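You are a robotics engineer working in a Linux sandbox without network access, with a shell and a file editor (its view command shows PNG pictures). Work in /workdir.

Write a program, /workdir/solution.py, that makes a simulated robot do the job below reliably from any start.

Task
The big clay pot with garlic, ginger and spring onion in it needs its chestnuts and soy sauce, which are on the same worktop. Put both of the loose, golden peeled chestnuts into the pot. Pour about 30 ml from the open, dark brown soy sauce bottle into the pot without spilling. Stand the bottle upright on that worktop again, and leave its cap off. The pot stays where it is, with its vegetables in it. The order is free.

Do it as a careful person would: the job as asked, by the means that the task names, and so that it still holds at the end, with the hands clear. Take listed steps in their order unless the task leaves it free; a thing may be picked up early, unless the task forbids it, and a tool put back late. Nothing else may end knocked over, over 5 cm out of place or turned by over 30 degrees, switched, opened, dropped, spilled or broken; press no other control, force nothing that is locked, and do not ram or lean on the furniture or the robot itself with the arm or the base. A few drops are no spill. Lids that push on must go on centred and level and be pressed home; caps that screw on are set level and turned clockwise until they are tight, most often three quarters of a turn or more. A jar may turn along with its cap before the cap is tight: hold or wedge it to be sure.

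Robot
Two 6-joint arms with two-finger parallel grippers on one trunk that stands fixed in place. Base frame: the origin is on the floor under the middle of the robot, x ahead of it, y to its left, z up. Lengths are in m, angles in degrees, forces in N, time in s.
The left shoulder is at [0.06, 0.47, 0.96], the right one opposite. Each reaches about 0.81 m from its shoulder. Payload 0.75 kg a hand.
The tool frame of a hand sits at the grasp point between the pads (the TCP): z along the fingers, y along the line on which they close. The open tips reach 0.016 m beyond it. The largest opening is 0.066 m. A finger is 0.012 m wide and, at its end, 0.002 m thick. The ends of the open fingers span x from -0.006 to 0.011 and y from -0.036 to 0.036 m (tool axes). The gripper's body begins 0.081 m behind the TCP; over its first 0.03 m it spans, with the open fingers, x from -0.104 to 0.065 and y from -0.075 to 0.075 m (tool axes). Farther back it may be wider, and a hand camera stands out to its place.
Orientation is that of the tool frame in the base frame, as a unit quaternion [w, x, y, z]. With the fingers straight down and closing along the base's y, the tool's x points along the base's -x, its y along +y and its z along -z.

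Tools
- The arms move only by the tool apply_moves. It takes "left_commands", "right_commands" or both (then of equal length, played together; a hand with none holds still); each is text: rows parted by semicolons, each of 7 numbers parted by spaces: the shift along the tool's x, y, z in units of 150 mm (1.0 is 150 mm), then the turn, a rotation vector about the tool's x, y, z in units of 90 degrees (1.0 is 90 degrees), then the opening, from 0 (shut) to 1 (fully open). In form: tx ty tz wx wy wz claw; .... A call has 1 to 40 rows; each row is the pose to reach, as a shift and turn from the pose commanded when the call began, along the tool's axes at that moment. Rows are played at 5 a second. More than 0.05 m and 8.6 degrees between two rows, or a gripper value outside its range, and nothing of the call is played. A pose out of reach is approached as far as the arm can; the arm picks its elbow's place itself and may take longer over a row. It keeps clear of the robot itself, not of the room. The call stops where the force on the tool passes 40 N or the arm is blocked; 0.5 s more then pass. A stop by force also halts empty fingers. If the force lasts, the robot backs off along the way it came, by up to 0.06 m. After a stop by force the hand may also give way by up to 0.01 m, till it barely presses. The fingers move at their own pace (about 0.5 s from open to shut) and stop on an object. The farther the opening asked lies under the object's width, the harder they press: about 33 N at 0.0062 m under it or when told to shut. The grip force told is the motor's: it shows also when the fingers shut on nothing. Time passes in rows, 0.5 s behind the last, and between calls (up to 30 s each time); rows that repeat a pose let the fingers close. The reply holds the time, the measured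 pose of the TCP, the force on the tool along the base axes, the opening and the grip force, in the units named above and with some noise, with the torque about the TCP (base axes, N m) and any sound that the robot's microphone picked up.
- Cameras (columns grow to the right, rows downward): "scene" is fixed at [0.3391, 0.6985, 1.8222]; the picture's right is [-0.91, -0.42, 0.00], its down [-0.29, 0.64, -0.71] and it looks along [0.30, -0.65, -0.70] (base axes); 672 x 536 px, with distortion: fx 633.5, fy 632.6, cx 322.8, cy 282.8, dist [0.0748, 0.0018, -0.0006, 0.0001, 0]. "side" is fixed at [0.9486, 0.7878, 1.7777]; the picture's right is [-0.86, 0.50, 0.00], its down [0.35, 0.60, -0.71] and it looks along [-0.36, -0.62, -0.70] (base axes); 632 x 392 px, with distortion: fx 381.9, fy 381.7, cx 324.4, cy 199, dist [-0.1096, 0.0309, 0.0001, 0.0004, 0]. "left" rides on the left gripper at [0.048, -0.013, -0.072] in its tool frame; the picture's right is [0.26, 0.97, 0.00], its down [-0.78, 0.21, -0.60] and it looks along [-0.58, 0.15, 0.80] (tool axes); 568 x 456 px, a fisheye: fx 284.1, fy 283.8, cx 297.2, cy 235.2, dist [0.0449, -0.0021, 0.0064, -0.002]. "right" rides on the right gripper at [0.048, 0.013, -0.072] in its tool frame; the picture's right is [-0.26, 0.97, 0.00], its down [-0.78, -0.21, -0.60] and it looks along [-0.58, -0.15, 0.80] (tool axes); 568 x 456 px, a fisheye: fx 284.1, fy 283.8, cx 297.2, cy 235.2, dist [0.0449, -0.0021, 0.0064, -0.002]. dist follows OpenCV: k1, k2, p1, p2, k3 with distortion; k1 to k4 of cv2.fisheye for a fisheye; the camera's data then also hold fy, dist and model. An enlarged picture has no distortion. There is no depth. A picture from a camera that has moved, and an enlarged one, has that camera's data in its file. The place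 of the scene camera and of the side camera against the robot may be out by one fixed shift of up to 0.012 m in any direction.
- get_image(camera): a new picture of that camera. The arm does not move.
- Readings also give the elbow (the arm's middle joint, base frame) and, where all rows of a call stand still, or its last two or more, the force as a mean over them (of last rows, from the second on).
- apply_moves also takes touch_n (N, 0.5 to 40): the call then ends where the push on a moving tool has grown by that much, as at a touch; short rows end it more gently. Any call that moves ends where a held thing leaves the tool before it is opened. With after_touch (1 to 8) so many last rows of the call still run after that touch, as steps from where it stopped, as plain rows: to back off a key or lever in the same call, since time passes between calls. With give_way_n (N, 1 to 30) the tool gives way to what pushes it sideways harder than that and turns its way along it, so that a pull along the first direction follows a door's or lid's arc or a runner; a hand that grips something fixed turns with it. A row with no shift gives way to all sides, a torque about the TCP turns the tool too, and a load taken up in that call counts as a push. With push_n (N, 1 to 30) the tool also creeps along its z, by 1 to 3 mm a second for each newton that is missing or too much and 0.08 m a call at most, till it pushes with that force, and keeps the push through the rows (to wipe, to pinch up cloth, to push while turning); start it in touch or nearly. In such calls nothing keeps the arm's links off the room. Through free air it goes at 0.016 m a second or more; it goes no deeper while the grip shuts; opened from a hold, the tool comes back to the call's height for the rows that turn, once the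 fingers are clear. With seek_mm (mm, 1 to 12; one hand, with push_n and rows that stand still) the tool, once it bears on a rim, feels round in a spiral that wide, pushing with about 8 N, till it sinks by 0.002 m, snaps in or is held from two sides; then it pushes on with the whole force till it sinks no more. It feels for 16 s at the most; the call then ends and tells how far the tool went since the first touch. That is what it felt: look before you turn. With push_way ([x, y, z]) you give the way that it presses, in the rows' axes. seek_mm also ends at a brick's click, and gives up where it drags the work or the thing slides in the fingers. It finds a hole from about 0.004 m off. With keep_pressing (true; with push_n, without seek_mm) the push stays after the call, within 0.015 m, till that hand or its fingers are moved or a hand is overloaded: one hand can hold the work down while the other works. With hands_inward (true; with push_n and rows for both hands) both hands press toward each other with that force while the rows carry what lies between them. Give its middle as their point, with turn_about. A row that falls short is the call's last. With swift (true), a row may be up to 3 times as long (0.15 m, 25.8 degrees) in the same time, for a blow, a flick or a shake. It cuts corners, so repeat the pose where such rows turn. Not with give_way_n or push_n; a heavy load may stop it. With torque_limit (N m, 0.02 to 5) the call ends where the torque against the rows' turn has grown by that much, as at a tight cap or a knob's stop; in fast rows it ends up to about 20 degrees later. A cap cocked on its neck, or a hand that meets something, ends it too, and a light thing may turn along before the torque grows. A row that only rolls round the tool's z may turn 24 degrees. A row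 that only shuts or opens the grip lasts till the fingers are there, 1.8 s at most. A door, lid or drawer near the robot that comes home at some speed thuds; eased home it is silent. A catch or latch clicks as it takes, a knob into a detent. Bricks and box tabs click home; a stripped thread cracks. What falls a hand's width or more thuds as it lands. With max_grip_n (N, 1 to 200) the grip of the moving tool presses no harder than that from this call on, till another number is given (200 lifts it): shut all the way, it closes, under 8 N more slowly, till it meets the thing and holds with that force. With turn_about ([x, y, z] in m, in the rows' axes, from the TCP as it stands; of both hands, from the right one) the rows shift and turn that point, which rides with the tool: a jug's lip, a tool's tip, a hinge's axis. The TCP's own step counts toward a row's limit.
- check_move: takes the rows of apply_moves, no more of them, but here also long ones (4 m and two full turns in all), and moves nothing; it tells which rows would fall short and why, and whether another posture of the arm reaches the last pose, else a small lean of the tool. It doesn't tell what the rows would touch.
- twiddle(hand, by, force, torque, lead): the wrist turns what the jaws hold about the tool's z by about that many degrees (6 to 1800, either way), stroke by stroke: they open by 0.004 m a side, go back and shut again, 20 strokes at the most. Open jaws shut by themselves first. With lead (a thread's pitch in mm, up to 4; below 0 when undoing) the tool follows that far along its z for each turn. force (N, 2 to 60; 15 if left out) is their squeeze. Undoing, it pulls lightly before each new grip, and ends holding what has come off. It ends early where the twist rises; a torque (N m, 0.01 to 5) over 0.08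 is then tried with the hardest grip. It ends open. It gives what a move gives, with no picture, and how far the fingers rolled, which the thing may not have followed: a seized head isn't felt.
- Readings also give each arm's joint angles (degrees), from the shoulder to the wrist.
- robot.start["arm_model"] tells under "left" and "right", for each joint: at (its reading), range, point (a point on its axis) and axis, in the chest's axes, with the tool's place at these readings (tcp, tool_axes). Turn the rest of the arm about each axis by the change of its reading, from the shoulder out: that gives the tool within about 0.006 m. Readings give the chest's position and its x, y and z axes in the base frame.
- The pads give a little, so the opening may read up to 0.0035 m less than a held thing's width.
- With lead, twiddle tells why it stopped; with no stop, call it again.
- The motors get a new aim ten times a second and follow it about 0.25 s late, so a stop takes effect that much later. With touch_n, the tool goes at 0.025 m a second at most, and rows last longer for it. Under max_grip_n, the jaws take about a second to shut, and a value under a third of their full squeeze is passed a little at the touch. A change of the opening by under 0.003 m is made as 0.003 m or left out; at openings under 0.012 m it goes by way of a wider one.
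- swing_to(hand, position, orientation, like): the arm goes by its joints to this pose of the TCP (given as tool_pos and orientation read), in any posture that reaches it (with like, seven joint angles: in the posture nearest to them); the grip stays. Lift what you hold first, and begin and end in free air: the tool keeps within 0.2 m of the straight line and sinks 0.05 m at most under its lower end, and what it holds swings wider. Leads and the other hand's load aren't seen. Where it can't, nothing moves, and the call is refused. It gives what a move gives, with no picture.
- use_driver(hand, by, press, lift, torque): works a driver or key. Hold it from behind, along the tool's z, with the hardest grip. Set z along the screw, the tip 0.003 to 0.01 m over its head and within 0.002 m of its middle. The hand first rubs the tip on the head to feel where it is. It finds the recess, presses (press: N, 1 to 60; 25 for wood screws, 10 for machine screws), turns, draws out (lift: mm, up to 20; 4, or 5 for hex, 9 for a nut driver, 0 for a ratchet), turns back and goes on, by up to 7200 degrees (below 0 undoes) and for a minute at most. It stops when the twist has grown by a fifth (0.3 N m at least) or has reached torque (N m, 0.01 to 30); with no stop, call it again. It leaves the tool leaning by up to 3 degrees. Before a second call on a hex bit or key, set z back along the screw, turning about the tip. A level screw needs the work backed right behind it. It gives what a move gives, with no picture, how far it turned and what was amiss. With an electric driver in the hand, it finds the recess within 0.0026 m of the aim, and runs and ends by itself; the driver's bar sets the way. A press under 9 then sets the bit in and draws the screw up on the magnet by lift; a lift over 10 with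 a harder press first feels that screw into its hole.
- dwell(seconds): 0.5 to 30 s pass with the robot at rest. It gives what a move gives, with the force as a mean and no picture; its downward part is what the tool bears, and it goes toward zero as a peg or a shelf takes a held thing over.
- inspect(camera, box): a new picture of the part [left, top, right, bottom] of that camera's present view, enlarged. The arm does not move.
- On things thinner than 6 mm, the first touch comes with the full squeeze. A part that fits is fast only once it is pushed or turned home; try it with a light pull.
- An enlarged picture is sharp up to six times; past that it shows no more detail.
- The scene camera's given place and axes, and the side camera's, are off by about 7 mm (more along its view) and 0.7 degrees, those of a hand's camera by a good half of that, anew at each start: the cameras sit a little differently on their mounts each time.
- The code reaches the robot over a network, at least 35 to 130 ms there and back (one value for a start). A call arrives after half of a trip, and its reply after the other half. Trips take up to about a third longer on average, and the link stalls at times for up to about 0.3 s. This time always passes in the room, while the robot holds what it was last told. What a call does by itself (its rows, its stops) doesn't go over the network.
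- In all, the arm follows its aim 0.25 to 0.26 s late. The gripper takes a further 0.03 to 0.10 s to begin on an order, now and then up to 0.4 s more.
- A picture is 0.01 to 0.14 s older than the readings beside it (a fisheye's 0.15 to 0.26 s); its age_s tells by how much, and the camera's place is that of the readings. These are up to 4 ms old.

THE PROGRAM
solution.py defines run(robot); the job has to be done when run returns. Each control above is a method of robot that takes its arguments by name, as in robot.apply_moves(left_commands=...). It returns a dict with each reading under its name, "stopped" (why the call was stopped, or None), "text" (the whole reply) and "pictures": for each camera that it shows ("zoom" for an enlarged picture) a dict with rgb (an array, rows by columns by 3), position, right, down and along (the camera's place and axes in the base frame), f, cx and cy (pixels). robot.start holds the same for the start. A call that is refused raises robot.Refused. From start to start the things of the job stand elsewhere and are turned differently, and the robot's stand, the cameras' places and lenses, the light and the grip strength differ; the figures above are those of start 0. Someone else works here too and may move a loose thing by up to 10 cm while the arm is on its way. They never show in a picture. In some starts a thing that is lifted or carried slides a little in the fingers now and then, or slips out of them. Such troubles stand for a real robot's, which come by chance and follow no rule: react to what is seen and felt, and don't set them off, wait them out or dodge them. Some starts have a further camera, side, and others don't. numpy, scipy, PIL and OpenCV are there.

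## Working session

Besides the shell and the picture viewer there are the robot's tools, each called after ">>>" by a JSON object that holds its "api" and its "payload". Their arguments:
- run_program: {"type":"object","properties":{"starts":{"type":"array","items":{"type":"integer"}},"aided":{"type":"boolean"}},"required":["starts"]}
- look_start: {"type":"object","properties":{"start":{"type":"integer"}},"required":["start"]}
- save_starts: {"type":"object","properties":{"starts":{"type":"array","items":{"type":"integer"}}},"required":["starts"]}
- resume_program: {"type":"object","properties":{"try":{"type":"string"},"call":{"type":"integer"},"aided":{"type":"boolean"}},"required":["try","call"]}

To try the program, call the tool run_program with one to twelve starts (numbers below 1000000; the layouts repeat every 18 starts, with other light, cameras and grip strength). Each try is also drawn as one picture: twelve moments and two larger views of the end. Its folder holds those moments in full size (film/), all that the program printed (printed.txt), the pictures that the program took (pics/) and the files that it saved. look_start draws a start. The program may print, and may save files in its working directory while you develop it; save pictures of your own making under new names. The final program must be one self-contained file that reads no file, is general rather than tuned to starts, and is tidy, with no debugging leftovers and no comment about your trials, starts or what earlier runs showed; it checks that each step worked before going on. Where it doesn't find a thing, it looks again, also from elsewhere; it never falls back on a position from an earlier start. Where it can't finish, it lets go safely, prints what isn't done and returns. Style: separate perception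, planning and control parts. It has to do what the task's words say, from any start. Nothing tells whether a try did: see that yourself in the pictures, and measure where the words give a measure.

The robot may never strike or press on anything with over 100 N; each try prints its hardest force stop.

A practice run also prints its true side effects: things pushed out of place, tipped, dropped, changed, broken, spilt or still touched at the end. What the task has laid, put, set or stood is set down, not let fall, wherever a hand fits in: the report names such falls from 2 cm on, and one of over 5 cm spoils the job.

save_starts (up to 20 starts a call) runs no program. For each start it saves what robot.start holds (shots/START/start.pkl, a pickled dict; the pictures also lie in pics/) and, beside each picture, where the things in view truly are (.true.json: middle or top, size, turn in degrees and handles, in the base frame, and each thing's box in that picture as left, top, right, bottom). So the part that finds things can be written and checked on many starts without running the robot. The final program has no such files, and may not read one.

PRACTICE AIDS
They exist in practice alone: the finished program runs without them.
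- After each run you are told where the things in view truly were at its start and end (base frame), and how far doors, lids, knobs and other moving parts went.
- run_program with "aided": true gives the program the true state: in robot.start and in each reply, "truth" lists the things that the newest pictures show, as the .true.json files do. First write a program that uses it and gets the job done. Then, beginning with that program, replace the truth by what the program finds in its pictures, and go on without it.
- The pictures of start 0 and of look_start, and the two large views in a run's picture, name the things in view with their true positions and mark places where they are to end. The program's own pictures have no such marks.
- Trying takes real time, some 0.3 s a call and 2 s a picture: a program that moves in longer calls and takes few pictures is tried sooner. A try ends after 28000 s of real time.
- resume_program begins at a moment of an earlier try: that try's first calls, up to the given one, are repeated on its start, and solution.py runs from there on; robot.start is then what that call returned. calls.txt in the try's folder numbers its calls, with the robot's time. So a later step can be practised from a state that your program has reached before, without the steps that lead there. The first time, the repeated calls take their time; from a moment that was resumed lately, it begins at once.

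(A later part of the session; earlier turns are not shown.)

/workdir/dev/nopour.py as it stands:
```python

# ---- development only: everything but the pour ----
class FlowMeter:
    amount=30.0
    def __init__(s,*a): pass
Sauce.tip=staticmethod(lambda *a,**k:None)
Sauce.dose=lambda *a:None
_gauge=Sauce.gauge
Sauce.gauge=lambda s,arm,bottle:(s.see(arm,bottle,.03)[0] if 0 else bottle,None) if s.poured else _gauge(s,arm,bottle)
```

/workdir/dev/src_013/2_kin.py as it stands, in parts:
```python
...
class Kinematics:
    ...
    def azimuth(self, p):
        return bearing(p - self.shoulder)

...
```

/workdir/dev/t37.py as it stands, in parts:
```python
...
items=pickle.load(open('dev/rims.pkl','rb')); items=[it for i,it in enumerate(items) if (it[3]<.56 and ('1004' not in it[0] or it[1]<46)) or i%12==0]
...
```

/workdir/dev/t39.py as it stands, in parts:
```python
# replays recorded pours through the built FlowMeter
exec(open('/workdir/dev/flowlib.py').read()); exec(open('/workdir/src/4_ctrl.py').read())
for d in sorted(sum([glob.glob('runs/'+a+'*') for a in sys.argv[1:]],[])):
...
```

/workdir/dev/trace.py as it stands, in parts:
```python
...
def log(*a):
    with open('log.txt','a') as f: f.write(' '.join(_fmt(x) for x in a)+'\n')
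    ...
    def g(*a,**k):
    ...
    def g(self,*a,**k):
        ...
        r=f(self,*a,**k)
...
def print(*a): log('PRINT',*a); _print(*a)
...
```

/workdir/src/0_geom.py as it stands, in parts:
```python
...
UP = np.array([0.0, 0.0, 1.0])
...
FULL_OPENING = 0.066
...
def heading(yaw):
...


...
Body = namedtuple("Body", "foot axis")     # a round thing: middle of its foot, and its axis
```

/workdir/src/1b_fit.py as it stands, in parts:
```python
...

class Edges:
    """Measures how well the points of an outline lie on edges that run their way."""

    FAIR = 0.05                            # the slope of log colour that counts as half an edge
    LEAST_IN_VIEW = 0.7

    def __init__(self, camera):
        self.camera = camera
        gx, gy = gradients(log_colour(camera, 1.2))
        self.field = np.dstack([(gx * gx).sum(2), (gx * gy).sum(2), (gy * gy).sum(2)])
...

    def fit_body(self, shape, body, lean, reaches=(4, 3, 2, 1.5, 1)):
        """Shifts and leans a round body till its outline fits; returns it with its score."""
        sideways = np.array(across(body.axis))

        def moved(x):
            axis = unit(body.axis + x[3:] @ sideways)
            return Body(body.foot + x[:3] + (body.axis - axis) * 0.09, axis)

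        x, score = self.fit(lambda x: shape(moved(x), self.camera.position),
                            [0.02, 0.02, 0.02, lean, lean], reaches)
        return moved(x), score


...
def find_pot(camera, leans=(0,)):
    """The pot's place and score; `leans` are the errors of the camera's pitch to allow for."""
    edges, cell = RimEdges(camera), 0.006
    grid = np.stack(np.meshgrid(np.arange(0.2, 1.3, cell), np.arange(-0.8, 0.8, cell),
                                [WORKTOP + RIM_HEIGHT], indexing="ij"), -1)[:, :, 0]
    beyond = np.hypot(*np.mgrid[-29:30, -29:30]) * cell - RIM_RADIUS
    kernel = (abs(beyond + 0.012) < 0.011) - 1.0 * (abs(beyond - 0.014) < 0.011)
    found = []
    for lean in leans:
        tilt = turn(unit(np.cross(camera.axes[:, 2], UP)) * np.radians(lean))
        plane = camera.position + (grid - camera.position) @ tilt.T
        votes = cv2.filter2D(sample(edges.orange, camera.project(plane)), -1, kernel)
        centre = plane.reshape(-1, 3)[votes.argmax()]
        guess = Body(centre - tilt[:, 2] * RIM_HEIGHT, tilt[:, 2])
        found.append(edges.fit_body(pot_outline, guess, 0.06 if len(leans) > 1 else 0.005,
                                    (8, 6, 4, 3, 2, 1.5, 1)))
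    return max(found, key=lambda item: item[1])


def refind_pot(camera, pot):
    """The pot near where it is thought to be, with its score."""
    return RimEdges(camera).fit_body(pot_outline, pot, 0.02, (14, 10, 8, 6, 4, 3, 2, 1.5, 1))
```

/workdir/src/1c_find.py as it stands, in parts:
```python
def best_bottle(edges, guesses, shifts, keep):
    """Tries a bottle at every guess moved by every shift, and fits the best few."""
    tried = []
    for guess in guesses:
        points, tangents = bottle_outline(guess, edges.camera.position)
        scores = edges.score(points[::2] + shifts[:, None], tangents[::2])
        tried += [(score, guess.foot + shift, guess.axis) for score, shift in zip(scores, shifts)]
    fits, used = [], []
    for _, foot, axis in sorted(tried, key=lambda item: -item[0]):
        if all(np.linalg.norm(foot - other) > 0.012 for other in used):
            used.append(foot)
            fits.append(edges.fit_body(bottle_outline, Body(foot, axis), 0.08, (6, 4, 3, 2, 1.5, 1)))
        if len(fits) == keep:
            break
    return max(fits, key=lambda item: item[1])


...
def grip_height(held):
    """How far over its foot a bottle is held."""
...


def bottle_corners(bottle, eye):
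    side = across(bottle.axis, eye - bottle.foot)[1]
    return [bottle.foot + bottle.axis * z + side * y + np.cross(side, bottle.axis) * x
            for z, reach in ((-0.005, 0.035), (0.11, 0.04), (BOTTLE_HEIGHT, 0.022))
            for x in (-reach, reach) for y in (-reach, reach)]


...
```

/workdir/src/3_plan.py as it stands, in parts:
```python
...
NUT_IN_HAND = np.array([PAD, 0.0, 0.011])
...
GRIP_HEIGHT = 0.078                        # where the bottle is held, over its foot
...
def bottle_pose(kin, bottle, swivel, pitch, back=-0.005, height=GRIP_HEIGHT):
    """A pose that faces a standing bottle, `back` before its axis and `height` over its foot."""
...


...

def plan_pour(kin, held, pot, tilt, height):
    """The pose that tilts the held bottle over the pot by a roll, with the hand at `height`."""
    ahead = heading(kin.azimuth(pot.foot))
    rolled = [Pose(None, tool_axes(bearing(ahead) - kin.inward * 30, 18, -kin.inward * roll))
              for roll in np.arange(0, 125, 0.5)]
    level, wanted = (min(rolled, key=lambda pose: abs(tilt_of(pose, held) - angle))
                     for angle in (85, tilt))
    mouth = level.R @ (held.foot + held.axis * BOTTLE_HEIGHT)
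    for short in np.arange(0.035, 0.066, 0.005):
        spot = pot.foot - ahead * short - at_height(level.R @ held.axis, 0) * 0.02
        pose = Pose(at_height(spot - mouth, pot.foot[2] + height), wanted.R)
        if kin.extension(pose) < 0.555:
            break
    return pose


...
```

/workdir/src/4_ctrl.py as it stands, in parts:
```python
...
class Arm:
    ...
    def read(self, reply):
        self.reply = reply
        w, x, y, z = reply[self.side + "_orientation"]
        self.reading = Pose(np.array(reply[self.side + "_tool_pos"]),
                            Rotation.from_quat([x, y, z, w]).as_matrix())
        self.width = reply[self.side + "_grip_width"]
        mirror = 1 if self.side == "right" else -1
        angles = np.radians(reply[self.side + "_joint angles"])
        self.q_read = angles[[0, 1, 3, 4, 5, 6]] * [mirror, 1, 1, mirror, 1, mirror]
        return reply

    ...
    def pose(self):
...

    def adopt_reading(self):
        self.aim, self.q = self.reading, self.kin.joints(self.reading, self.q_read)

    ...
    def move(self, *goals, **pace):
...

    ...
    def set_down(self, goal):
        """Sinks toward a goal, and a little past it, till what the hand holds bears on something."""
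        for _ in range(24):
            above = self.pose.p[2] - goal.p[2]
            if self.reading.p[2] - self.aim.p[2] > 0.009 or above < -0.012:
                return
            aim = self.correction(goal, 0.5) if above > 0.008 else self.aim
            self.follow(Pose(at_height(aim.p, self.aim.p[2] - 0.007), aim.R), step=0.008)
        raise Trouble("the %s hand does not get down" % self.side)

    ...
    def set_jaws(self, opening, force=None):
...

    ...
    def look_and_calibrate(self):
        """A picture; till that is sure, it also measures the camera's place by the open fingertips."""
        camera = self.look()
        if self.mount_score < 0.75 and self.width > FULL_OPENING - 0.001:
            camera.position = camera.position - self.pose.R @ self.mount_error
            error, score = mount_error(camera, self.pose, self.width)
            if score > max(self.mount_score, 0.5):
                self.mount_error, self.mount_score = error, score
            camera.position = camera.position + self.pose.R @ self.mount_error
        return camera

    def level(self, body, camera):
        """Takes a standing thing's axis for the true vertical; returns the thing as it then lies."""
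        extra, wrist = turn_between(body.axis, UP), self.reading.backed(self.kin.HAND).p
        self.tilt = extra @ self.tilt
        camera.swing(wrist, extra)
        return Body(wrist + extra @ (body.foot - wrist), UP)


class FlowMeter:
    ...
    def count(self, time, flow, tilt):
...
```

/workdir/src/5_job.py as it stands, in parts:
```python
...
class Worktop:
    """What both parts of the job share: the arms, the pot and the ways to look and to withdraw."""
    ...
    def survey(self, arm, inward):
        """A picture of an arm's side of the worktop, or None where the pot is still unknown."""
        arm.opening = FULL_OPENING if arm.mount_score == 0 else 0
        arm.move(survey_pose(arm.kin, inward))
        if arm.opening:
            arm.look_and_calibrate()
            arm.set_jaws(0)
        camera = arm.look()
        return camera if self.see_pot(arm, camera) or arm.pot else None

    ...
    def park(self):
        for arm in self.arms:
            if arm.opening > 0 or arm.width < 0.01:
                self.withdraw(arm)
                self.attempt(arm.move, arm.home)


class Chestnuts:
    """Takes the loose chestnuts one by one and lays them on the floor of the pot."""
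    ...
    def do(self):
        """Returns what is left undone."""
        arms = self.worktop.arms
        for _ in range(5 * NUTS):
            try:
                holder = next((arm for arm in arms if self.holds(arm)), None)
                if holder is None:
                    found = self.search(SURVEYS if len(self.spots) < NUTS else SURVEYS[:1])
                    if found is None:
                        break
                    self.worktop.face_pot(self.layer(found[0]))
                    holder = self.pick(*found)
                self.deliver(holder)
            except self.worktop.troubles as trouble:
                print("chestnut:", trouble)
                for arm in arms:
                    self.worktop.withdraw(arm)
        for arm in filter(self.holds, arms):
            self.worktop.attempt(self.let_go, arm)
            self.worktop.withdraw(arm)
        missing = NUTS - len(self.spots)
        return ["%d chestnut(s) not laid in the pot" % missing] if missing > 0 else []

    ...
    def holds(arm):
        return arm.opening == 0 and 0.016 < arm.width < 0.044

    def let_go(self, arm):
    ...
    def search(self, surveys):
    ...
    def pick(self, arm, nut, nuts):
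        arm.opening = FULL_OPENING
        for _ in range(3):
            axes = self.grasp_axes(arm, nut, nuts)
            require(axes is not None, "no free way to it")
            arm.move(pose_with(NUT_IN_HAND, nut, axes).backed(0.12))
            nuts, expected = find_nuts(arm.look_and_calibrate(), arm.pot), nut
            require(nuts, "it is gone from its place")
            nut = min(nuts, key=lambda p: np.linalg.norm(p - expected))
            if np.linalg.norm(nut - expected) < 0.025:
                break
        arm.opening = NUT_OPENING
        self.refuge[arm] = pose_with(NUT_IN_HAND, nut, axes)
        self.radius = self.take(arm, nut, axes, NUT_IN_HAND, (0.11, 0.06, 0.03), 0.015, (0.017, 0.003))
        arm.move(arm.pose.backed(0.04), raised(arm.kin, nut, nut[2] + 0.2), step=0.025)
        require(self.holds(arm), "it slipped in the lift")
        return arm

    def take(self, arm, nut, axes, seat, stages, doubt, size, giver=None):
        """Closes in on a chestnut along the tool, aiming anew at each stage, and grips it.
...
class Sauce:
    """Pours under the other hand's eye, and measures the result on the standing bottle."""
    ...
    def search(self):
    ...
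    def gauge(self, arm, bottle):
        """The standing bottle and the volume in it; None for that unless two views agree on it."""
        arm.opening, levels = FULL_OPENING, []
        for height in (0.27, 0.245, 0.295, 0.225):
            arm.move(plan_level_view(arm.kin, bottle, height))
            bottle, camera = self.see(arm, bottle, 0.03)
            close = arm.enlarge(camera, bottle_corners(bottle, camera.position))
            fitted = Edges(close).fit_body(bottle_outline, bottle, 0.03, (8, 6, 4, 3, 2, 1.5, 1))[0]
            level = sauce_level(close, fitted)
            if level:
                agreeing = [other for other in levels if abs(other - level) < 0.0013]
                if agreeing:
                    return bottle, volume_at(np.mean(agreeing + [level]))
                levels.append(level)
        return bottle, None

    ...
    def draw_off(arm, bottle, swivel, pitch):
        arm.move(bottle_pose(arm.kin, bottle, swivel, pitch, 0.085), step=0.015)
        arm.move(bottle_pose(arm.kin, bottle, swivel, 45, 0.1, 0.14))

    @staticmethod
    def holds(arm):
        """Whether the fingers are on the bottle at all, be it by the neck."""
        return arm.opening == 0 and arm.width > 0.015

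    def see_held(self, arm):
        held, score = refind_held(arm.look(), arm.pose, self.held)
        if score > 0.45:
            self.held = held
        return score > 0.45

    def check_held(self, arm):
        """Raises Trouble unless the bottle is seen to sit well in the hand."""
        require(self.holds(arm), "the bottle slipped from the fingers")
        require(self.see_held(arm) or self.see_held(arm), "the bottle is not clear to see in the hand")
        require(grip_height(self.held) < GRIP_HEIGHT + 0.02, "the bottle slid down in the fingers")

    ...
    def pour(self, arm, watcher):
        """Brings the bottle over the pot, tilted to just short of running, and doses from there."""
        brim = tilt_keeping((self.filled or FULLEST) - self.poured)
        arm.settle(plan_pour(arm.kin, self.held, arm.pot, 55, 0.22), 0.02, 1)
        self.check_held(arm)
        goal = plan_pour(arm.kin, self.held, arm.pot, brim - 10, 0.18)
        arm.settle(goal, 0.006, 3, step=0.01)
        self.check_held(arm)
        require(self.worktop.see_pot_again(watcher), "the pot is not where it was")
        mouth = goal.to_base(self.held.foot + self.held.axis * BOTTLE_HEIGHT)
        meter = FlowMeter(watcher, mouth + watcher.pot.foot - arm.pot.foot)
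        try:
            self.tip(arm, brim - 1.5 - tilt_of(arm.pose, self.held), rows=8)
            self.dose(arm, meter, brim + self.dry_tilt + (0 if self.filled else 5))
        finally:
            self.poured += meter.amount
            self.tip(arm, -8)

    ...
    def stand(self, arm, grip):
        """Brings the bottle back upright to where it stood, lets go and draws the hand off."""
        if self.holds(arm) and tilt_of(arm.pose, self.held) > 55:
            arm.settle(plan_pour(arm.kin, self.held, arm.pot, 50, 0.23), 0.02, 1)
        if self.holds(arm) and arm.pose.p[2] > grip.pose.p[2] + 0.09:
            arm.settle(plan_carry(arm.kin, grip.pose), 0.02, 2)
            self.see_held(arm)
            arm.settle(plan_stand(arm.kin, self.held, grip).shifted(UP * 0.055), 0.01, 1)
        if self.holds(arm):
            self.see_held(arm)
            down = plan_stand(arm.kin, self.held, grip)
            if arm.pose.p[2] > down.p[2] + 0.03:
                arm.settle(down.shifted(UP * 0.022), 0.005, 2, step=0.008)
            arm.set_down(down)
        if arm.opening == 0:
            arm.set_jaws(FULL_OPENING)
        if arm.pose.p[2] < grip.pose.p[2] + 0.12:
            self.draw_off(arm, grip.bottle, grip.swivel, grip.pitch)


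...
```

```bash
cd /workdir && ls runs/027_start2000/pics | sed -n 1,200p | tr '\n' ' ' | cut -c1-1500; echo; awk '/== grasp/{f=1} f' runs/027_start2003/log.txt | cut -c1-230 | sed -n 20,50p; grep -n "stopped in" runs/027_start2001/log.txt | cut -c1-260; grep -n -B12 -A12 "== let_go" runs/027_start2006/log.txt | cut -c1-200
```

```text
000_left.json 000_left.png 000_right.json 000_right.png 000_scene.json 000_scene.png 000_side.json 000_side.png 002_left.json 002_left.png 004_left.json 004_left.png 007_right.json 007_right.png 009_right.json 009_right.png 011_right.json 011_right.png 014_left.json 014_left.png 017_left.json 017_left.png 019_left.json 019_left.png 022_left.json 022_left.png 024_left.json 024_left.png 033_right.json 033_right.png 035_right.json 035_right.png 039_right.json 039_right.png 041_right.json 041_right.png 050_right.json 050_right.png 059_left.json 059_left.png 061_right.json 061_right.png 064_left.json 064_left.png 067_left.json 067_left.png 070_left.json 070_left.png 073_left.json 073_left.png 077_left.json 077_left.png 088_right.json 088_right.png 090_right.json 090_right.png 094_right.json 094_right.png 096_right.json 096_right.png 105_right.json 105_right.png 116_left.json 116_left.png 118_right.json 118_right.png 120_right.json 120_right.png 123_right.json 123_right.png 125_right.json 125_right.png 126_zoom.json 126_zoom.png 128_right.json 128_right.png 129_zoom.json 129_zoom.png 132_left.json 132_left.png 134_left.json 134_left.png 135_right.json 135_right.png 137_right.json 137_right.png 141_right.json 141_right.png 145_right.json 145_right.png 149_right.json 149_right.png 152_right.json 152_right.png 154_right.json 154_right.png 164_right.json 164_right.png 166_right.json 166_right.png 168_right.json 168_right.png 169_zoom.json 169_zoom.png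 171_right.json 171_right.png 172_z

 #80 t105.0 r n6 Pose([ 0.6862 -0.2411  0.9889] y20 p15) err [-2.  1. -2.] [-0.2  0.5 -0.2] F [-18.  -5.   1.] w 0.0658 g0 q [ 20  32  86   0 -15   0] 
 #81 get_image right
    refind_bottle (Body([ 0.6802 -0.2431  0.9082] ax [0.3 0.2]), 0.7066) 
    level right Body([ 0.681  -0.2426  0.9095] ax [0. 0.]) tilt [0.  1.7 0. ] in tool [ 4.1  0.3 -4.9]
 #82 t106.6 r n1 Pose([ 0.6871 -0.2403  0.9904] y20 p15) err [-1.  1. -2.] [-0.2  0.5 -0.4] F [-15.  -5.   2.] w 0.0487 g33 q [ 20  32  86   0 -15   0] 
== lift right (Body([ 0.681  -0.2426  0.9095] ax [0. 0.]), Pose([ 0.6871 -0.2403  0.9904] y20 p15), Pose([ 0.6899 -0.2416  0.9977] y20 p13), 0, 15) wall 610
 #83 t108.8 r n8 Pose([ 0.6899 -0.2394  1.006 ] y20 p18) err [  2.   2. -47.] [-0.3  4.3 -0.1] F [  1.   1. -15.] w 0.0487 g33 q [20 31 82 -2 -6  1] T3.85 
 #84 get_image right [(soy sauce, [0.688, -0.241, 1.02], 4)]
    refind_held (Body([ 0.0809 -0.0007  0.0127] [-0.969 -0.005 -0.248]), 0.6939) (1.9s)
 #85 t113.9 r n13 Pose([ 0.6773 -0.2459  1.1533] y20 p30) err [ 12.   4. -44.] [ 0.1  4.2 -0.1] F [  3.  -1. -12.] w 0.0487 g33 q [20 27 53  0 38  0] T15.59 
 #86 get_image right [(soy sauce, [0.669, -0.251, 1.14], 13)]
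    refind_held (Body([0.1102 0.001  0.0196] [-0.966 -0.018 -0.257]), 0.597) (1.9s)
== stand right (Body([ 0.681  -0.2426  0.9095] ax [0. 0.]), Pose([ 0.6871 -0.2403  0.9904] y20 p15), Pose([ 0.6899 -0.2416  0.9977] y20 p13), 0, 15) wall 675
 #87 t116.6 r n1 Pose([ 0.6683 -0.247   1.158 ] y20 p30) err [ 12.   4. -37.] [ 0.1  3.9 -0.1] F [29. 11.  7.] w 0.0487 g33 q [20 24 56  0 37 -1] T14.79 
 #88 get_image right [(soy sauce, [0.66, -0.252, 1.145], 12)]
    refind_held (Body([ 0.1089 -0.0009  0.0219] [-0.958  0.002 -0.286]), 0.677) (1.8s)
 #89 t120.8 r n9 Pose([ 0.6832 -0.2409  1.0947] y20 p15) err [  3.   1. -16.] [ 0.   1.9 -0.3] F [10.  4.  1.] w 0.0487 g33 q [20 24 78  0  1 -1] T1.98 
 #90 get_image right [(soy sauce, [0.679, -0.243, 1.079], 3)]
    refind_held (Body([ 0.109  -0.001   0.0222] [-0.958  0.003 -0.288]), 0.6824) (1.9s)
 #91 t125.2 r n9 Pose([ 0.6872 -0.2387  1.0539] y20 p16) err [ 0.  1. -5.] [-0.1  0.8 -0.6] F [2. 0. 4.] w 0.0484 g32 q [20 27 80 -1 -4  0] T1.21 
 #92 t126.5 r n4 Pose([ 0.6891 -0.2393  1.0378] y20 p17) err [-0.  0. -9.] [ 0.   1.1 -0.2] F [-13.  -3.  -2.] w 0.0484 g33 q [20 29 81  2 -4 -2] T0.51 
 #93 t127.2 r n1 Pose([ 0.6907 -0.2385  1.0343] y20 p17) err [ 1.  1. -6.] [0.1 1.2 0. ] F [-0.  1.  2.] w 0.0484 g33 q [20 29 81  2 -4 -2] T0.22 
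 #94 t128.0 r n1 Pose([ 0.6909 -0.2389  1.0284] y20 p16) err [ 1.  0. -5.] [ 0.1  1.  -0.4] F [3. 0. 3.] w 0.0484 g32 q [20 30 81  3 -6 -4] T0.47 
 #95 t128.8 r n1 Pose([ 0.6898 -0.2392  1.0228] y20 p17) err [ 0. -0. -3.] [ 0.1  0.9 -0.4] F [3. 2. 4.] w 0.0484 g32 q [20 30 82  2 -7 -3] T0.07 
 #96 t129.6 r n1 Pose([ 0.6903 -0.239   1.0228] y20 p16) err [1. 0. 4.] [ 0.3 -0.  -0.4] F [3. 0. 6.] w 0.0484 g32 q [20 30 82  2 -8 -2] T0.98 
 #97 t130.3 r n1 Pose([ 0.691  -0.2387  1.0225] y20 p15) err [ 1.  0. 10.] [ 0.1 -0.7 -0.4] F [3. 2. 9.] w 0.0484 g32 q [20 30 82  2 -9 -2] T1.64 
 #98 t132.1 r n1 Pose([ 0.6911 -0.2386  1.0227] y20 p15) err [ 1.  0. 11.] [ 0.2 -0.9 -0.4] F [-3. -0.  0.] w 0.0655 g0 q [20 30 82  2 -9 -2] 
 #99 t134.7 r n10 Pose([ 0.6044 -0.2697  0.971 ] y20 p17) err [  3.   2. -19.] [-0.1  2.2 -0.4] F [16.  8. -6.] w 0.0655 g0 q [ 20  20 110   0 -24  -1] 
 #100 t136.8 r n8 Pose([ 0.59   -0.2756  1.027 ] y20 p47) err [  1.   1. -24.] [-0.   2.2 -0.2] F [ 1. -1. -9.] w 0.0655 g0 q [20 15 87 -1 34  0] 
PRINT sauce: the bottle slid down in the fingers
 #101 t138.8 r n7 Pose([ 0.5894 -0.2762  1.1385] y20 p58) err [-1. -1. -2.] [0.3 0.1 0. ] F [-23.  -9. -15.] w 0.0655 g0 q [20 24 48 -1 75  0] 
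216:   TEXT stops so far: 1, the hardest at 40 N stopped in row 5 (right hand): the force on the tool passed its limit at 40 N (the readings are from after the stop); the commanded pose is now the measured one
217: #101 t139.9 r n15 Pose([ 0.6728 -0.1105  1.0813] y12 p26) err [0. 0. 0.] [0. 0. 0.] F [-13. -10.  -6.] w 0.0494 g21 q [ 36  42  44 -34  40  -4] T43.16 stopped in row 5 (right hand): the force on the tool passed its limit at 40 N (the readings are from aft
123-== survey left 22 wall 370
124- #63 t84.8 l n7 Pose([0.4376 0.3136 1.2545] y-21 p62) err [  7.  -7. -16.] [-0.5  1.9  0.5] F [ 0. -0. -7.] w 0.0165 g0 q [-23   2  53  -1  97  -1] 
125- #64 get_image left [(peeled ch, [0.615, 0.034, 0.934], 15)]
126-    find_pot (Body([0.6266 0.0781 0.9025] ax [1.3 0.8]), 0.7611) 
127-    level left Body([0.6382 0.0853 0.9051] ax [0. 0.]) tilt [ 2.7 -1.4  0. ] in tool [-105.9 -148.5  364.9]
128-    find_nuts () 
129-== survey right 22 wall 388
130- #65 t86.1 r n1 Pose([ 0.4313 -0.3197  1.269 ] y21 p61) err [ 0.  1. -1.] [ 0.4  0.5 -0.4] F [ 9.  3. 14.] w 0.0 g23 q [22  1 51  2 96  2] 
131- #66 get_image right
132-    find_pot (Body([0.6047 0.0666 0.9038] ax [0.  0.8]), 0.5947) 
133-    level right Body([0.605  0.0738 0.9096] ax [0. 0.]) tilt [-3.3  1.4  0. ] in tool [-126.8  296.1  398.6]
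134-    find_nuts () 
135:== let_go left wall 403
136- #67 t89.2 l n10 Pose([0.6233 0.3624 1.136 ] y-10 p57) err [-4. -1. -4.] [-0.6  1.   0.5] F [-21.   4. -11.] w 0.0 g26 q [-11  25  46  -2  77  -1] 
137- #68 t92.6 l n14 Pose([0.6307 0.3661 0.9705] y-10 p69) err [-0.  0.  1.] [-0.5  0.2  0.4] F [ 1. -1.  6.] w 0.0 g27 q [-10  32  62  -3  66   0] 
138- #69 t93.4 l n1 Pose([0.6281 0.3654 0.964 ] y-10 p70) err [ 1.  2. -2.] [-0.6  0.3  0.4] F [ 4. -0.  4.] w 0.0 g26 q [-10  32  63  -3  65   0] 
139- #70 t95.4 l n7 Pose([0.6271 0.3641 0.9297] y-10 p70) err [1. 3. 1.] [-0.6  0.3  0.2] F [ 5.  1. 10.] w 0.0 g26 q [-11  33  68  -3  59   0] 
140- #71 t96.8 l n1 Pose([0.6267 0.3628 0.93  ] y-10 p70) err [1. 1. 2.] [-0.6  0.3  0.3] F [-9.  2. -4.] w 0.0159 g0 q [-11  33  68  -3  59   0] 
141- #72 t98.6 l n6 Pose([0.6067 0.3688 0.9575] y-7 p73) err [  0.   2. -25.] [-0.8  2.6  0.3] F [ 8. -1. -6.] w 0.0159 g0 q [-11  30  69  -2  65  -1] 
142- #73 t101.2 l n10 Pose([0.6124 0.3663 1.1152] y-9 p63) err [  6.  -3. -25.] [-0.6  2.9  0.5] F [ 1. -0. -8.] w 0.0159 g0 q [-11  26  47  -2  81  -1] 
143-== survey right 22 wall 446
144- #74 t102.0 r n1 Pose([ 0.4316 -0.3192  1.268 ] y21 p61) err [ 1.  1. -2.] [ 0.3  0.6 -0.2] F [ 0. -2. -2.] w 0.0 g23 q [22  1 51  2 96  2] 
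145- #75 get_image right
146-    find_pot (Body([0.6022 0.0679 0.8977] ax [-0.6 -1.7]), 0.5804) (0.6s)
147-    level right Body([0.5961 0.0515 0.8825] ax [0. 0.]) tilt [-5.   2.1  0. ] in tool [-120.1  294.5  401.4]
```

```bash
cd /workdir && sed -n 95,125p runs/027_start2006/log.txt | cut -c1-200; sed -n 205,228p runs/027_start2001/log.txt | cut -c1-230
```

```text
 #46 t59.9 l n4 Pose([0.6115 0.3647 0.9595] y-9 p70) err [-2.  2. -1.] [-0.7  0.4  0.3] F [-5.  1.  4.] w 0.0556 g0 q [-11  29  70  -2  62  -1] 
 #47 get_image left
    nut_blob Blob([0.1249 0.1516] True) 
    locate_nut ([0.6232 0.3608 0.9216], 0.0185) 
 #48 t61.4 l n4 Pose([0.621  0.3623 0.9306] y-10 p71) err [-3.  3. -3.] [-0.8  1.1  0.1] F [-15.   3.   1.] w 0.0556 g0 q [-11  33  69  -2  59  -1] 
 #49 t62.1 l n1 Pose([0.6238 0.3616 0.9303] y-10 p70) err [-1.  4. -5.] [-0.8  1.1  0.2] F [1. 0. 4.] w 0.0556 g0 q [-11  33  69  -2  58  -1] 
 #50 t62.9 l n1 Pose([0.623  0.3598 0.9298] y-10 p70) err [  2.   3. -10.] [-0.8  1.1  0.6] F [10. -1.  1.] w 0.0556 g0 q [-11  33  69  -2  58  -1] 
 #51 get_image left
    nut_blob Blob([0.1607 0.1997] True) 
    locate_nut ([0.6246 0.36   0.9191], 0.019) 
 #52 t64.8 l n1 Pose([0.6231 0.3622 0.929 ] y-9 p70) err [  2.   5. -11.] [-1.1  0.9 -0.1] F [-1.  1. -0.] w 0.037 g13 q [-11  33  70  -2  58  -1] 
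 #53 t67.4 l n10 Pose([0.6332 0.3611 1.0891] y-9 p62) err [  5.  -2. -26.] [-0.8  2.9  0.1] F [18. -4.  5.] w 0.037 g13 q [-11  29  47  -1  76  -1] 
    plan_nut_release (Pose([0.6226 0.0477 0.9475] y-37 p52), [ 0.0016 -0.0328  0.    ], 0.0216) 
    plan_nut_release (Pose([0.5859 0.0088 0.9343] y42 p51), [-0.0104 -0.0466 -0.    ], -0.0066) 
== lay_down left wall 276
    plan_nut_release (Pose([0.6226 0.0477 0.9475] y-37 p52), [ 0.0016 -0.0328  0.    ], 0.0216) 
 #54 t70.8 l n13 Pose([0.5914 0.0736 1.0457] y-36 p53) err [ 1.  2. -9.] [-0.7  1.   0.2] F [-22.  18. -10.] w 0.037 g13 q [-37  44  32  -1  66  -1] 
 #55 t71.6 l n1 Pose([0.591  0.0704 1.0482] y-37 p53) err [  1.   1. -15.] [-0.6  1.6  0.3] F [ 8. -6.  6.] w 0.037 g13 q [-37  44  31  -2  66   0] 
 #56 get_image left [(peeled ch, [0.591, 0.063, 1.042], 11)]
    refind_pot (Body([0.6213 0.075  0.906 ] ax [-0.2 -0.5]), 0.4667) 
    level left Body([0.62   0.0726 0.906 ] ax [0. 0.]) tilt [ 1.9 -0.2  0. ] in tool [21.9 21.3 64.1]
    plan_nut_release (Pose([0.6175 0.0428 0.9492] y-37 p52), [ 0.0013 -0.0328  0.    ], 0.0216) 
 #57 t73.7 l n7 Pose([0.6096 0.0519 0.9965] y-38 p51) err [ 1.  4. -7.] [-0.5  1.2  0.4] F [-3.  3.  4.] w 0.0365 g13 q [-37  50  33  -2  58   0] 
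 #58 t74.5 l n1 Pose([0.6095 0.0485 0.9893] y-37 p51) err [ 1.  3. -7.] [-0.6  0.9  0.6] F [-5.  5.  3.] w 0.0365 g13 q [-38  50  33  -1  57   0] 
 #59 t76.7 l n8 Pose([0.6155 0.0421 0.9449] y-38 p52) err [ -1.   3. -12.] [-0.6  1.2  0.5] F [-9.  7.  1.] w 0.0365 g13 q [-38  55  31  -2  55   0] 
 #60 t77.6 l n1 Pose([0.617  0.0411 0.9502] y-38 p52) err [ -1.   1. -11.] [-0.5  1.2  0.4] F [-19.  13.  -2.] w 0.0365 g13 q [-38  56  29  -2  56   0] 
 #61 t78.4 l n1 Pose([0.6172 0.0413 0.9501] y-38 p52) err [ -1.   1. -11.] [-0.5  1.2  0.4] F [-19.  15.  -2.] w 0.0524 g0 q [-38  56  29  -2  56   0] 
 #62 t82.8 l n19 Pose([0.4611 0.1817 1.1671] y-35 p50) err [  4.  -7. -19.] [-0.4  2.5  0.7] F [ 13. -11.   9.] w 0.0524 g0 q [-36   2  76   0  60  -1] 
== survey left 22 wall 370
 #63 t84.8 l n7 Pose([0.4376 0.3136 1.2545] y-21 p62) err [  7.  -7. -16.] [-0.5  1.9  0.5] F [ 0. -0. -7.] w 0.0165 g0 q [-23   2  53  -1  97  -1] 
 #64 get_image left [(peeled ch, [0.615, 0.034, 0.934], 15)]
 #95 get_image right [(soy sauce, [0.638, -0.097, 1.158], 54)]
    refind_held (Body([ 0.0788 -0.0026  0.0143] [-0.963  0.01  -0.271]), 0.7333) (1.9s)
 #96 t132.9 r n10 Pose([ 0.6649 -0.089   1.0879] y12 p17) err [-1.  2. -8.] [-0.7  0.2  0.1] F [-1.  0.  1.] w 0.0494 g21 q [ 39  40  51 -55  32 -13] T70.51 
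 #97 t133.9 r n1 Pose([ 0.6657 -0.0915  1.082 ] y12 p18) err [-1.  3. -8.] [-0.5  0.1 -0.1] F [-4. -4. -1.] w 0.0494 g22 q [ 39  40  51 -53  32 -14] T70.70 
 #98 get_image right [(soy sauce, [0.65, -0.09, 1.084], 70)]
    refind_held (Body([ 0.0798 -0.0019  0.0136] [-0.964  0.011 -0.265]), 0.7143) (1.9s)
 #99 get_image left [(soy sauce, [0.65, -0.091, 1.082], 70)]
    refind_pot (Body([0.6446 0.0739 0.907 ] ax [ 0.2 -0. ]), 0.7953) 
    level left Body([0.6458 0.0738 0.9085] ax [0. 0.]) tilt [ 1.6 -2.7  0. ] in tool [-31.6   4.  292.1]
== stand right (Body([ 0.6718 -0.181   0.9093] ax [0. 0.]), Pose([ 0.6771 -0.1756  0.9899] y25 p15), Pose([ 0.6767 -0.1742  0.9877] y26 p16), 0, 15) wall 839
 #100 t138.3 r n8 Pose([ 0.666  -0.0917  1.1268] y12 p19) err [  0.   3. -13.] [-1.   1.  -0.8] F [-24. -20. -11.] w 0.0494 g21 q [ 39  42  39 -41  40  -7] T50.53 
   TEXT stops so far: 1, the hardest at 40 N stopped in row 5 (right hand): the force on the tool passed its limit at 40 N (the readings are from after the stop); the commanded pose is now the measured one
 #101 t139.9 r n15 Pose([ 0.6728 -0.1105  1.0813] y12 p26) err [0. 0. 0.] [0. 0. 0.] F [-13. -10.  -6.] w 0.0494 g21 q [ 36  42  44 -34  40  -4] T43.16 stopped in row 5 (right hand): the force on the tool passed its limit at 40 N 
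   TEXT stops so far: 1, the hardest at 40 N
 #102 t144.8 r n22 Pose([ 0.6459 -0.1905  1.141 ] y25 p30) err [  4.   6. -20.] [ 0.   1.8 -0.9] F [26. 13.  3.] w 0.0494 g21 q [26 24 59  1 38  0] T15.01 
 #103 get_image right [(soy sauce, [0.637, -0.198, 1.157], 14)]
    refind_held (Body([ 0.0801 -0.0019  0.0136] [-0.964  0.01  -0.267]), 0.7581) (1.8s)
   TEXT stops so far: 1, the hardest at 40 N
 #104 t149.4 r n10 Pose([ 0.6731 -0.1826  1.0764] y25 p13) err [-0. -1. 11.] [ 0.  -0.4 -0.2] F [1. 0. 3.] w 0.0494 g21 q [25 28 77  0  0  3] T2.28 
 #105 get_image right [(soy sauce, [0.663, -0.196, 1.09], 2)]
    refind_held (Body([ 0.0806 -0.002   0.0138] [-0.964  0.009 -0.265]), 0.7338) (1.8s)
   TEXT stops so far: 1, the hardest at 40 N
 #106 t153.9 r n10 Pose([ 0.68   -0.1748  1.0144] y25 p15) err [ 1.  1. 11.] [-0.3 -0.7 -0.2] F [0. 1. 2.] w 0.0494 g21 q [26 34 78 -4 -5  6] T0.34 
   TEXT stops so far: 1, the hardest at 40 N
```

View /workdir/runs/027_start2000/pics/154_right.png

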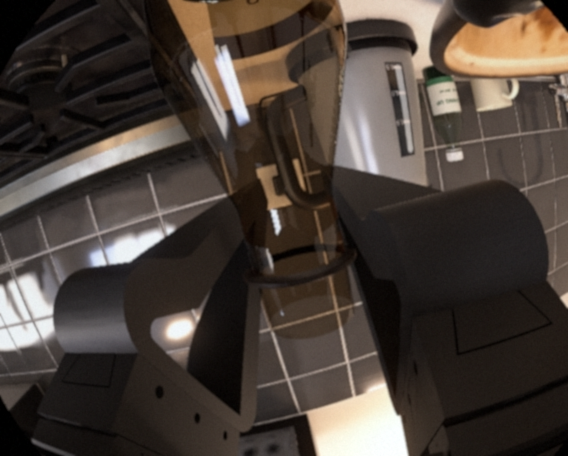

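```bash
cd /workdir && for f in runs/02[4-7]*/log.txt; do grep -H "^ #.*stopped in" $f | cut -c6-175; done; echo; python3 - <<'E'
import re,glob,numpy as np
# largest force readings by step
for d in sorted(glob.glob('/workdir/runs/02[67]*')):
    step='';best={}
    for l in open(d+'/log.txt'):
        m=re.match(r'== (\w+)',l)
        if m: step=m[1]
        m=re.search(r'F \[([^\]]*)\].* q \[([^\]]*)\]',l)
        if m:
            q=list(map(int,m[2].split())); best[step]=min(best.get(step,999),q[2])
    print(d[14:],int(d[-4:])%18,best)
E
```

```text
026_start1006/log.txt: #32 t42.0 l n19 Pose([0.6423 0.0534 0.9583] y-35 p47) err [0. 0. 0.] [0. 0. 0.] F [-27.  20.  -5.] w 0.0479 g0 q [-36  55  31  -1  50   0] stopped 
026_start1006/log.txt: #33 t44.1 l n22 Pose([0.6422 0.053  0.9657] y-35 p45) err [0. 0. 0.] [0. 0. 0.] F [-20.  15.  -1.] w 0.0479 g0 q [-36  53  34  -1  49   0] stopped 
027_start2000/log.txt: #129 t179.3 r n12 Pose([ 0.6524 -0.3605  1.0738] y9 p23) err [0. 0. 0.] [0. 0. 0.] F [ 4. -1.  1.] w 0.0209 g24 q [11 14 92  7  7  1] T8.37 stopped
027_start2001/log.txt: #101 t139.9 r n15 Pose([ 0.6728 -0.1105  1.0813] y12 p26) err [0. 0. 0.] [0. 0. 0.] F [-13. -10.  -6.] w 0.0494 g21 q [ 36  42  44 -34  40  -4] T43

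026_start1005 15 {'survey': 52, 'pick': 59, 'take': 45, 'hand_over': 58, 'lay_down': 30, 'gauge': 58, 'serve': 61, 'grasp': 119, 'lift': 94, 'pour': 66, 'stand': 64, 'park': 90}
026_start1006 16 {'survey': 52, 'pick': 56, 'take': 46, 'lay_down': 29, 'gauge': 47, 'serve': 68, 'grasp': 103, 'lift': 74, 'pour': 59, 'stand': 59, 'park': 91}
026_start1007 17 {'survey': 51, 'pick': 57, 'take': 46, 'lay_down': 29, 'gauge': 48, 'serve': 68, 'grasp': 112, 'lift': 86, 'pour': 60, 'stand': 60, 'park': 90}
026_start1008 0 {'survey': 51, 'pick': 69, 'take': 45, 'hand_over': 58, 'lay_down': 26, 'gauge': 44, 'serve': 52, 'grasp': 95, 'lift': 62, 'pour': 76, 'stand': 63, 'park': 90}
026_start1009 1 {'survey': 51, 'pick': 41, 'take': 42, 'lay_down': 29, 'gauge': 52, 'serve': 67, 'grasp': 114, 'lift': 87, 'pour': 58, 'stand': 54, 'park': 44}
026_start1010 2 {'survey': 51, 'pick': 43, 'take': 44, 'hand_over': 52, 'lay_down': 26, 'gauge': 46, 'serve': 49, 'grasp': 105, 'lift': 77, 'pour': 71, 'stand': 70, 'park': 90}
026_start1011 3 {'survey': 45, 'pick': 36, 'take': 39, 'lay_down': 30, 'gauge': 45, 'serve': 71, 'grasp': 79, 'lift': 51, 'pour': 48, 'stand': 41, 'park': 90}
026_start1022 14 {'survey': 50, 'pick': 57, 'take': 46, 'hand_over': 60, 'lay_down': 27, 'gauge': 55, 'serve': 59, 'grasp': 115, 'lift': 90, 'pour': 69, 'stand': 66, 'park': 90}
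027_start2000 2 {'survey': 51, 'pick': 46, 'take': 45, 'hand_over': 50, 'lay_down': 26, 'gauge': 45, 'serve': 46, 'grasp': 102, 'lift': 74, 'stand': 65, 'pour': 69, 'park': 64}
027_start2001 3 {'survey': 46, 'pick': 60, 'take': 47, 'lay_down': 30, 'gauge': 46, 'serve': 69, 'grasp': 79, 'lift': 55, 'pour': 45, 'stand': 39, 'park': 46}
027_start2002 4 {'survey': 51, 'pick': 44, 'take': 45, 'lay_down': 30, 'gauge': 47, 'serve': 65, 'grasp': 111, 'lift': 85, 'pour': 60, 'stand': 58, 'park': 76}
027_start2003 5 {'survey': 51, 'pick': 79, 'take': 58, 'lay_down': 30, 'gauge': 45, 'serve': 67, 'grasp': 83, 'lift': 53, 'stand': 48, 'pour': 59, 'park': 45}
027_start2004 6 {'survey': 52, 'pick': 56, 'take': 47, 'lay_down': 28, 'gauge': 46, 'serve': 63, 'grasp': 114, 'lift': 88, 'pour': 59, 'stand': 59, 'park': 50}
027_start2005 7 {'survey': 52, 'pick': 64, 'take': 45, 'lay_down': 28, 'gauge': 45, 'serve': 64, 'grasp': 110, 'lift': 84, 'pour': 60, 'stand': 59, 'park': 76}
027_start2006 8 {'survey': 51, 'pick': 64, 'take': 47, 'lay_down': 29, 'let_go': 46, 'gauge': 46, 'serve': 74, 'grasp': 91, 'lift': 55, 'pour': 56, 'stand': 55, 'park': 46}
027_start2007 9 {'survey': 51, 'pick': 53, 'take': 45, 'lay_down': 30, 'gauge': 45, 'serve': 67, 'grasp': 98, 'lift': 66, 'pour': 60, 'stand': 58, 'park': 48}
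027_start2008 10 {'survey': 50, 'pick': 66, 'take': 45, 'lay_down': 30, 'gauge': 48, 'serve': 67, 'grasp': 85, 'lift': 53, 'pour': 60, 'stand': 55, 'park': 47}
027_start2009 11 {'survey': 51, 'pick': 57, 'take': 46, 'lay_down': 30, 'gauge': 45, 'serve': 66, 'grasp': 101, 'lift': 70, 'pour': 59, 'stand': 60, 'park': 63}
027_start2010 12 {'survey': 51, 'pick': 46, 'take': 43, 'lay_down': 30, 'gauge': 45, 'serve': 67, 'grasp': 102, 'lift': 72, 'pour': 59, 'stand': 60, 'park': 63}
027_start2011 13 {'survey': 51, 'pick': 56, 'take': 45, 'hand_over': 51, 'lay_down': 26, 'gauge': 45, 'serve': 48, 'grasp': 102, 'lift': 73, 'pour': 76, 'stand': 74, 'park': 41}
```

```bash
cd /workdir && cp -r src dev/src_027 && python3 - <<'E'
import re
def sub(f,a,b,n=1):
    s=open(f).read(); assert s.count(a)==n,(f,a,s.count(a)); open(f,'w').write(s.replace(a,b))
# squeeze reading
sub('src/4_ctrl.py','''        self.width = reply[self.side + "_grip_width"]
''','''        self.width = reply[self.side + "_grip_width"]
        self.squeeze = reply[self.side + "_gripper_force"]
''')
sub('src/4_ctrl.py','''    def adopt_reading(self):''','''    def grips(self, least, most=FULL_OPENING):
        """Whether the fingers press on something of such a width."""
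        return self.opening == 0 and self.squeeze > 4 and least < self.width < most

    def adopt_reading(self):''')
sub('src/5_job.py','''        return arm.opening == 0 and 0.016 < arm.width < 0.044
''','''        return arm.grips(0.016, 0.044)
''')
sub('src/5_job.py','''        return arm.opening == 0 and arm.width > 0.015
''','''        return arm.grips(0.015)
''')
sub('src/5_job.py','''            arm.look_and_calibrate()
            arm.set_jaws(0)
''','''            arm.look_and_calibrate()
        arm.set_jaws(0)
''')
sub('src/5_job.py','''            if arm.opening > 0 or arm.width < 0.01:
''','''            if not arm.grips(0.015):
''')
# neck grip
sub('src/1c_find.py','''def bottle_corners(''','''def held_by_width(held, width):
    """The bottle in the hand, slid down as far as fingers that close to `width` tell."""
    if width > 0.044:
        return held
    height = np.interp(width / 2 + 0.0015, [0.0128, 0.0256], [0.162, 0.116])
    return Body(held.foot + held.axis * (grip_height(held) - height), held.axis)


def bottle_corners(''')
sub('src/5_job.py','''    def see_held(self, arm):
        held, score''','''    def see_held(self, arm):
        self.held = held_by_width(self.held, arm.width)
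        held, score''')
sub('src/5_job.py','''        arm.move(bottle_pose(arm.kin, bottle, swivel, pitch, 0.085), step=0.015)
        arm.move(bottle_pose(arm.kin, bottle, swivel, 45, 0.1, 0.14))
''','''        height = max(arm.pose.p[2] - bottle.foot[2], GRIP_HEIGHT)
        arm.move(bottle_pose(arm.kin, bottle, swivel, pitch, 0.085, height), step=0.015)
        arm.move(bottle_pose(arm.kin, bottle, swivel, 45, 0.1, max(height, 0.14)))
''')
# approach and retreat nearer the shoulder
sub('src/3_plan.py','''def plan_pour(kin, held, pot, tilt, height):
    """The pose that tilts the held bottle over the pot by a roll, with the hand at `height`."""
''','''def plan_pour(kin, held, pot, tilt, height, leeway=0.065):
    """The pose that tilts the held bottle over the pot by a roll, with the hand at `height`.

    Where the arm would stretch, the mouth may stay short of the pot's middle by `leeway`.
    """
''')
sub('src/3_plan.py','np.arange(0.035, 0.066, 0.005)','np.arange(0.035, leeway + 0.001, 0.005)')
sub('src/5_job.py','arm.pot, 55, 0.22)','arm.pot, 55, 0.22, 0.09)')
sub('src/5_job.py','arm.pot, 50, 0.23)','arm.pot, 50, 0.23, 0.09)')
sub('src/5_job.py','"%d chestnut(s) not laid in the pot"','"%d chestnut(s) still to be laid in the pot"')
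E
./mk.sh; awk 'length>100{print FILENAME": "FNR": "length}' src/*.py; grep -h "^ #.* g[0-9]* " runs/02[67]*/log.txt | python3 -c "
import sys,re,collections
c=collections.Counter()
for l in sys.stdin:
    m=re.search(r' w (\S+) g(-?\d+)',l)
    if m and .015<float(m[1])<.06: c[int(m[2])]+=1
print(sorted(c.items()))"
```

```text
src/1c_find.py: 12: 101
src/4_ctrl.py: 104: 101
src/4_ctrl.py: 140: 103
src/4_ctrl.py: 151: 101
src/5_job.py: 170: 103
src/5_job.py: 376: 103
[(0, 426), (1, 11), (2, 3), (11, 13), (12, 193), (13, 107), (14, 25), (15, 7), (20, 13), (21, 34), (22, 24), (23, 25), (24, 8), (25, 7), (26, 43), (28, 35), (29, 3), (30, 55), (31, 7), (32, 40), (33, 152), (34, 9)]
```

```bash
cd /workdir && python3 - <<'E'
def sub(f,a,b,n=1):
    s=open(f).read(); assert s.count(a)==n,(f,a,s.count(a)); open(f,'w').write(s.replace(a,b))
sub('src/1c_find.py','''            fits.append(edges.fit_body(bottle_outline, Body(foot, axis), 0.08, (6, 4, 3, 2, 1.5, 1)))
''','''            fits.append(edges.fit_body(bottle_outline, Body(foot, axis), 0.08, REACHES[3:]))
''')
sub('src/1b_fit.py','''def fit_body(self, shape, body, lean, reaches=(4, 3, 2, 1.5, 1)):''','''def fit_body(self, shape, body, lean, reaches):''')
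sub('src/1b_fit.py','''        found.append(edges.fit_body(pot_outline, guess, 0.06 if len(leans) > 1 else 0.005,
                                    (8, 6, 4, 3, 2, 1.5, 1)))
''','''        lean_doubt = 0.06 if len(leans) > 1 else 0.005
        found.append(edges.fit_body(pot_outline, guess, lean_doubt, REACHES[2:]))
''')
sub('src/1b_fit.py','0.02, (14, 10, 8, 6, 4, 3, 2, 1.5, 1))','0.02, REACHES)')
sub('src/1b_fit.py','''class Edges:
''','''REACHES = (14, 10, 8, 6, 4, 3, 2, 1.5, 1)  # pixels within which a fit seeks edges, round by round


class Edges:
''')
sub('src/5_job.py','bottle, 0.03, (8, 6, 4, 3, 2, 1.5, 1))[0]','bottle, 0.03, REACHES[2:])[0]')
sub('src/4_ctrl.py','"""Sinks toward a goal, and a little past it, till what the hand holds bears on something."""','"""Sinks toward a goal, and a little past it, till what is held bears on something."""')
sub('src/4_ctrl.py','"""A picture; till that is sure, it also measures the camera\'s place by the open fingertips."""','"""A picture; it also measures the camera\'s place by the open fingers, till that is sure."""')
sub('src/4_ctrl.py','"""Takes a standing thing\'s axis for the true vertical; returns the thing as it then lies."""','"""Takes a standing thing\'s axis for the vertical; returns the thing as it then lies."""')
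sub('src/5_job.py','''        self.radius = self.take(arm, nut, axes, NUT_IN_HAND, (0.11, 0.06, 0.03), 0.015, (0.017, 0.003))
''','''        self.radius = self.take(arm, nut, axes, NUT_IN_HAND, (0.11, 0.06, 0.03), 0.015,
                                (0.017, 0.003))
''')
sub('src/5_job.py','"the bottle is not clear to see in the hand"','"the held bottle is not clear to see"')
sub('src/4_ctrl.py','"""A picture; it also measures the camera\'s place by the open fingers, till that is sure."""','"""A picture; till that is sure, it also finds the camera\'s place by the open fingers."""')
E
grep -n "fit_body" src/*.py; awk 'length>100{print FILENAME": "FNR": "length}' src/*.py
cat > dev/fakemove.py <<'E'

# ---- development only: acts as if things had been moved after they were seen ----
_F={}
def _shift(p,pot,others=()):
    rng=_F['rng']
    for _ in range(200):
        d=heading(rng.uniform(0,360))*rng.uniform(.06,.1); q=p+d
        if np.linalg.norm((q-pot.foot)[:2])>.21 and .55<q[0]<.74 and all(np.linalg.norm(q-o)>.06 for o in others): break
    log('FAKE shift',d); return q
_wi=Worktop.__init__
def _wi2(s,robot):
    _F['rng']=np.random.default_rng(int(np.asarray(robot.start['pictures']['scene']['rgb']).sum())); _F['nut']=_F['rng'].integers(2); _F['bottle']=_F['rng'].integers(3); log('FAKE',_F['nut'],_F['bottle']); _wi(s,robot)
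Worktop.__init__=_wi2
_pick,_take,_see,_grasp,_search=Chestnuts.pick,Chestnuts.take,Sauce.see,Sauce.grasp,Sauce.search
def _pick2(s,arm,nut,nuts):
    if _F['nut']==0:
        _F['nut']=9; rest=[n for n in nuts if n is not nut]; nut=_shift(nut,arm.pot,rest); nuts=rest+[nut]
    return _pick(s,arm,nut,nuts)
def _take2(s,arm,nut,*a):
    if _F['nut']==1: _F['nut']=9; nut=_shift(nut,arm.pot)
    return _take(s,arm,nut,*a)
def _search2(s):
    arm,b=_search(s)
    if _F['bottle']==0: _F['bottle']=9; b=Body(_shift(b.foot,arm.pot),UP)
    return arm,b
def _grasp2(s,arm,b):
    if _F['bottle']==1: _F['bottle']=9; b=Body(_shift(b.foot,arm.pot),UP)
    if _F['bottle']==2: _F['bottle']=8
    return _grasp(s,arm,b)
def _see2(arm,b,span):
    b,c=_see(arm,b,span)
    if _F['bottle']==8:
        _F['bottle']=9
        for _ in range(50):
            q=_shift(b.foot,arm.pot); d=q-b.foot; h=heading(arm.kin.azimuth(q))
            if d@h<0.01: break
        b=Body(q,UP)
    return b,c
Chestnuts.pick,Chestnuts.take,Sauce.see,Sauce.grasp,Sauce.search=_pick2,_take2,staticmethod(_see2),_grasp2,_search2
E
./mk.sh dev/trace.py dev/nopour.py dev/fakemove.py
```

```text
src/1b_fit.py:71:    def fit_body(self, shape, body, lean, reaches):
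src/1b_fit.py:146:        found.append(edges.fit_body(pot_outline, guess, lean_doubt, REACHES[2:]))
src/1b_fit.py:152:    return RimEdges(camera).fit_body(pot_outline, pot, 0.02, REACHES)
src/1c_find.py:12:            fits.append(edges.fit_body(bottle_outline, Body(foot, axis), 0.08, REACHES[3:]))
src/5_job.py:312:            fitted = Edges(close).fit_body(bottle_outline, bottle, 0.03, REACHES[2:])[0]
```

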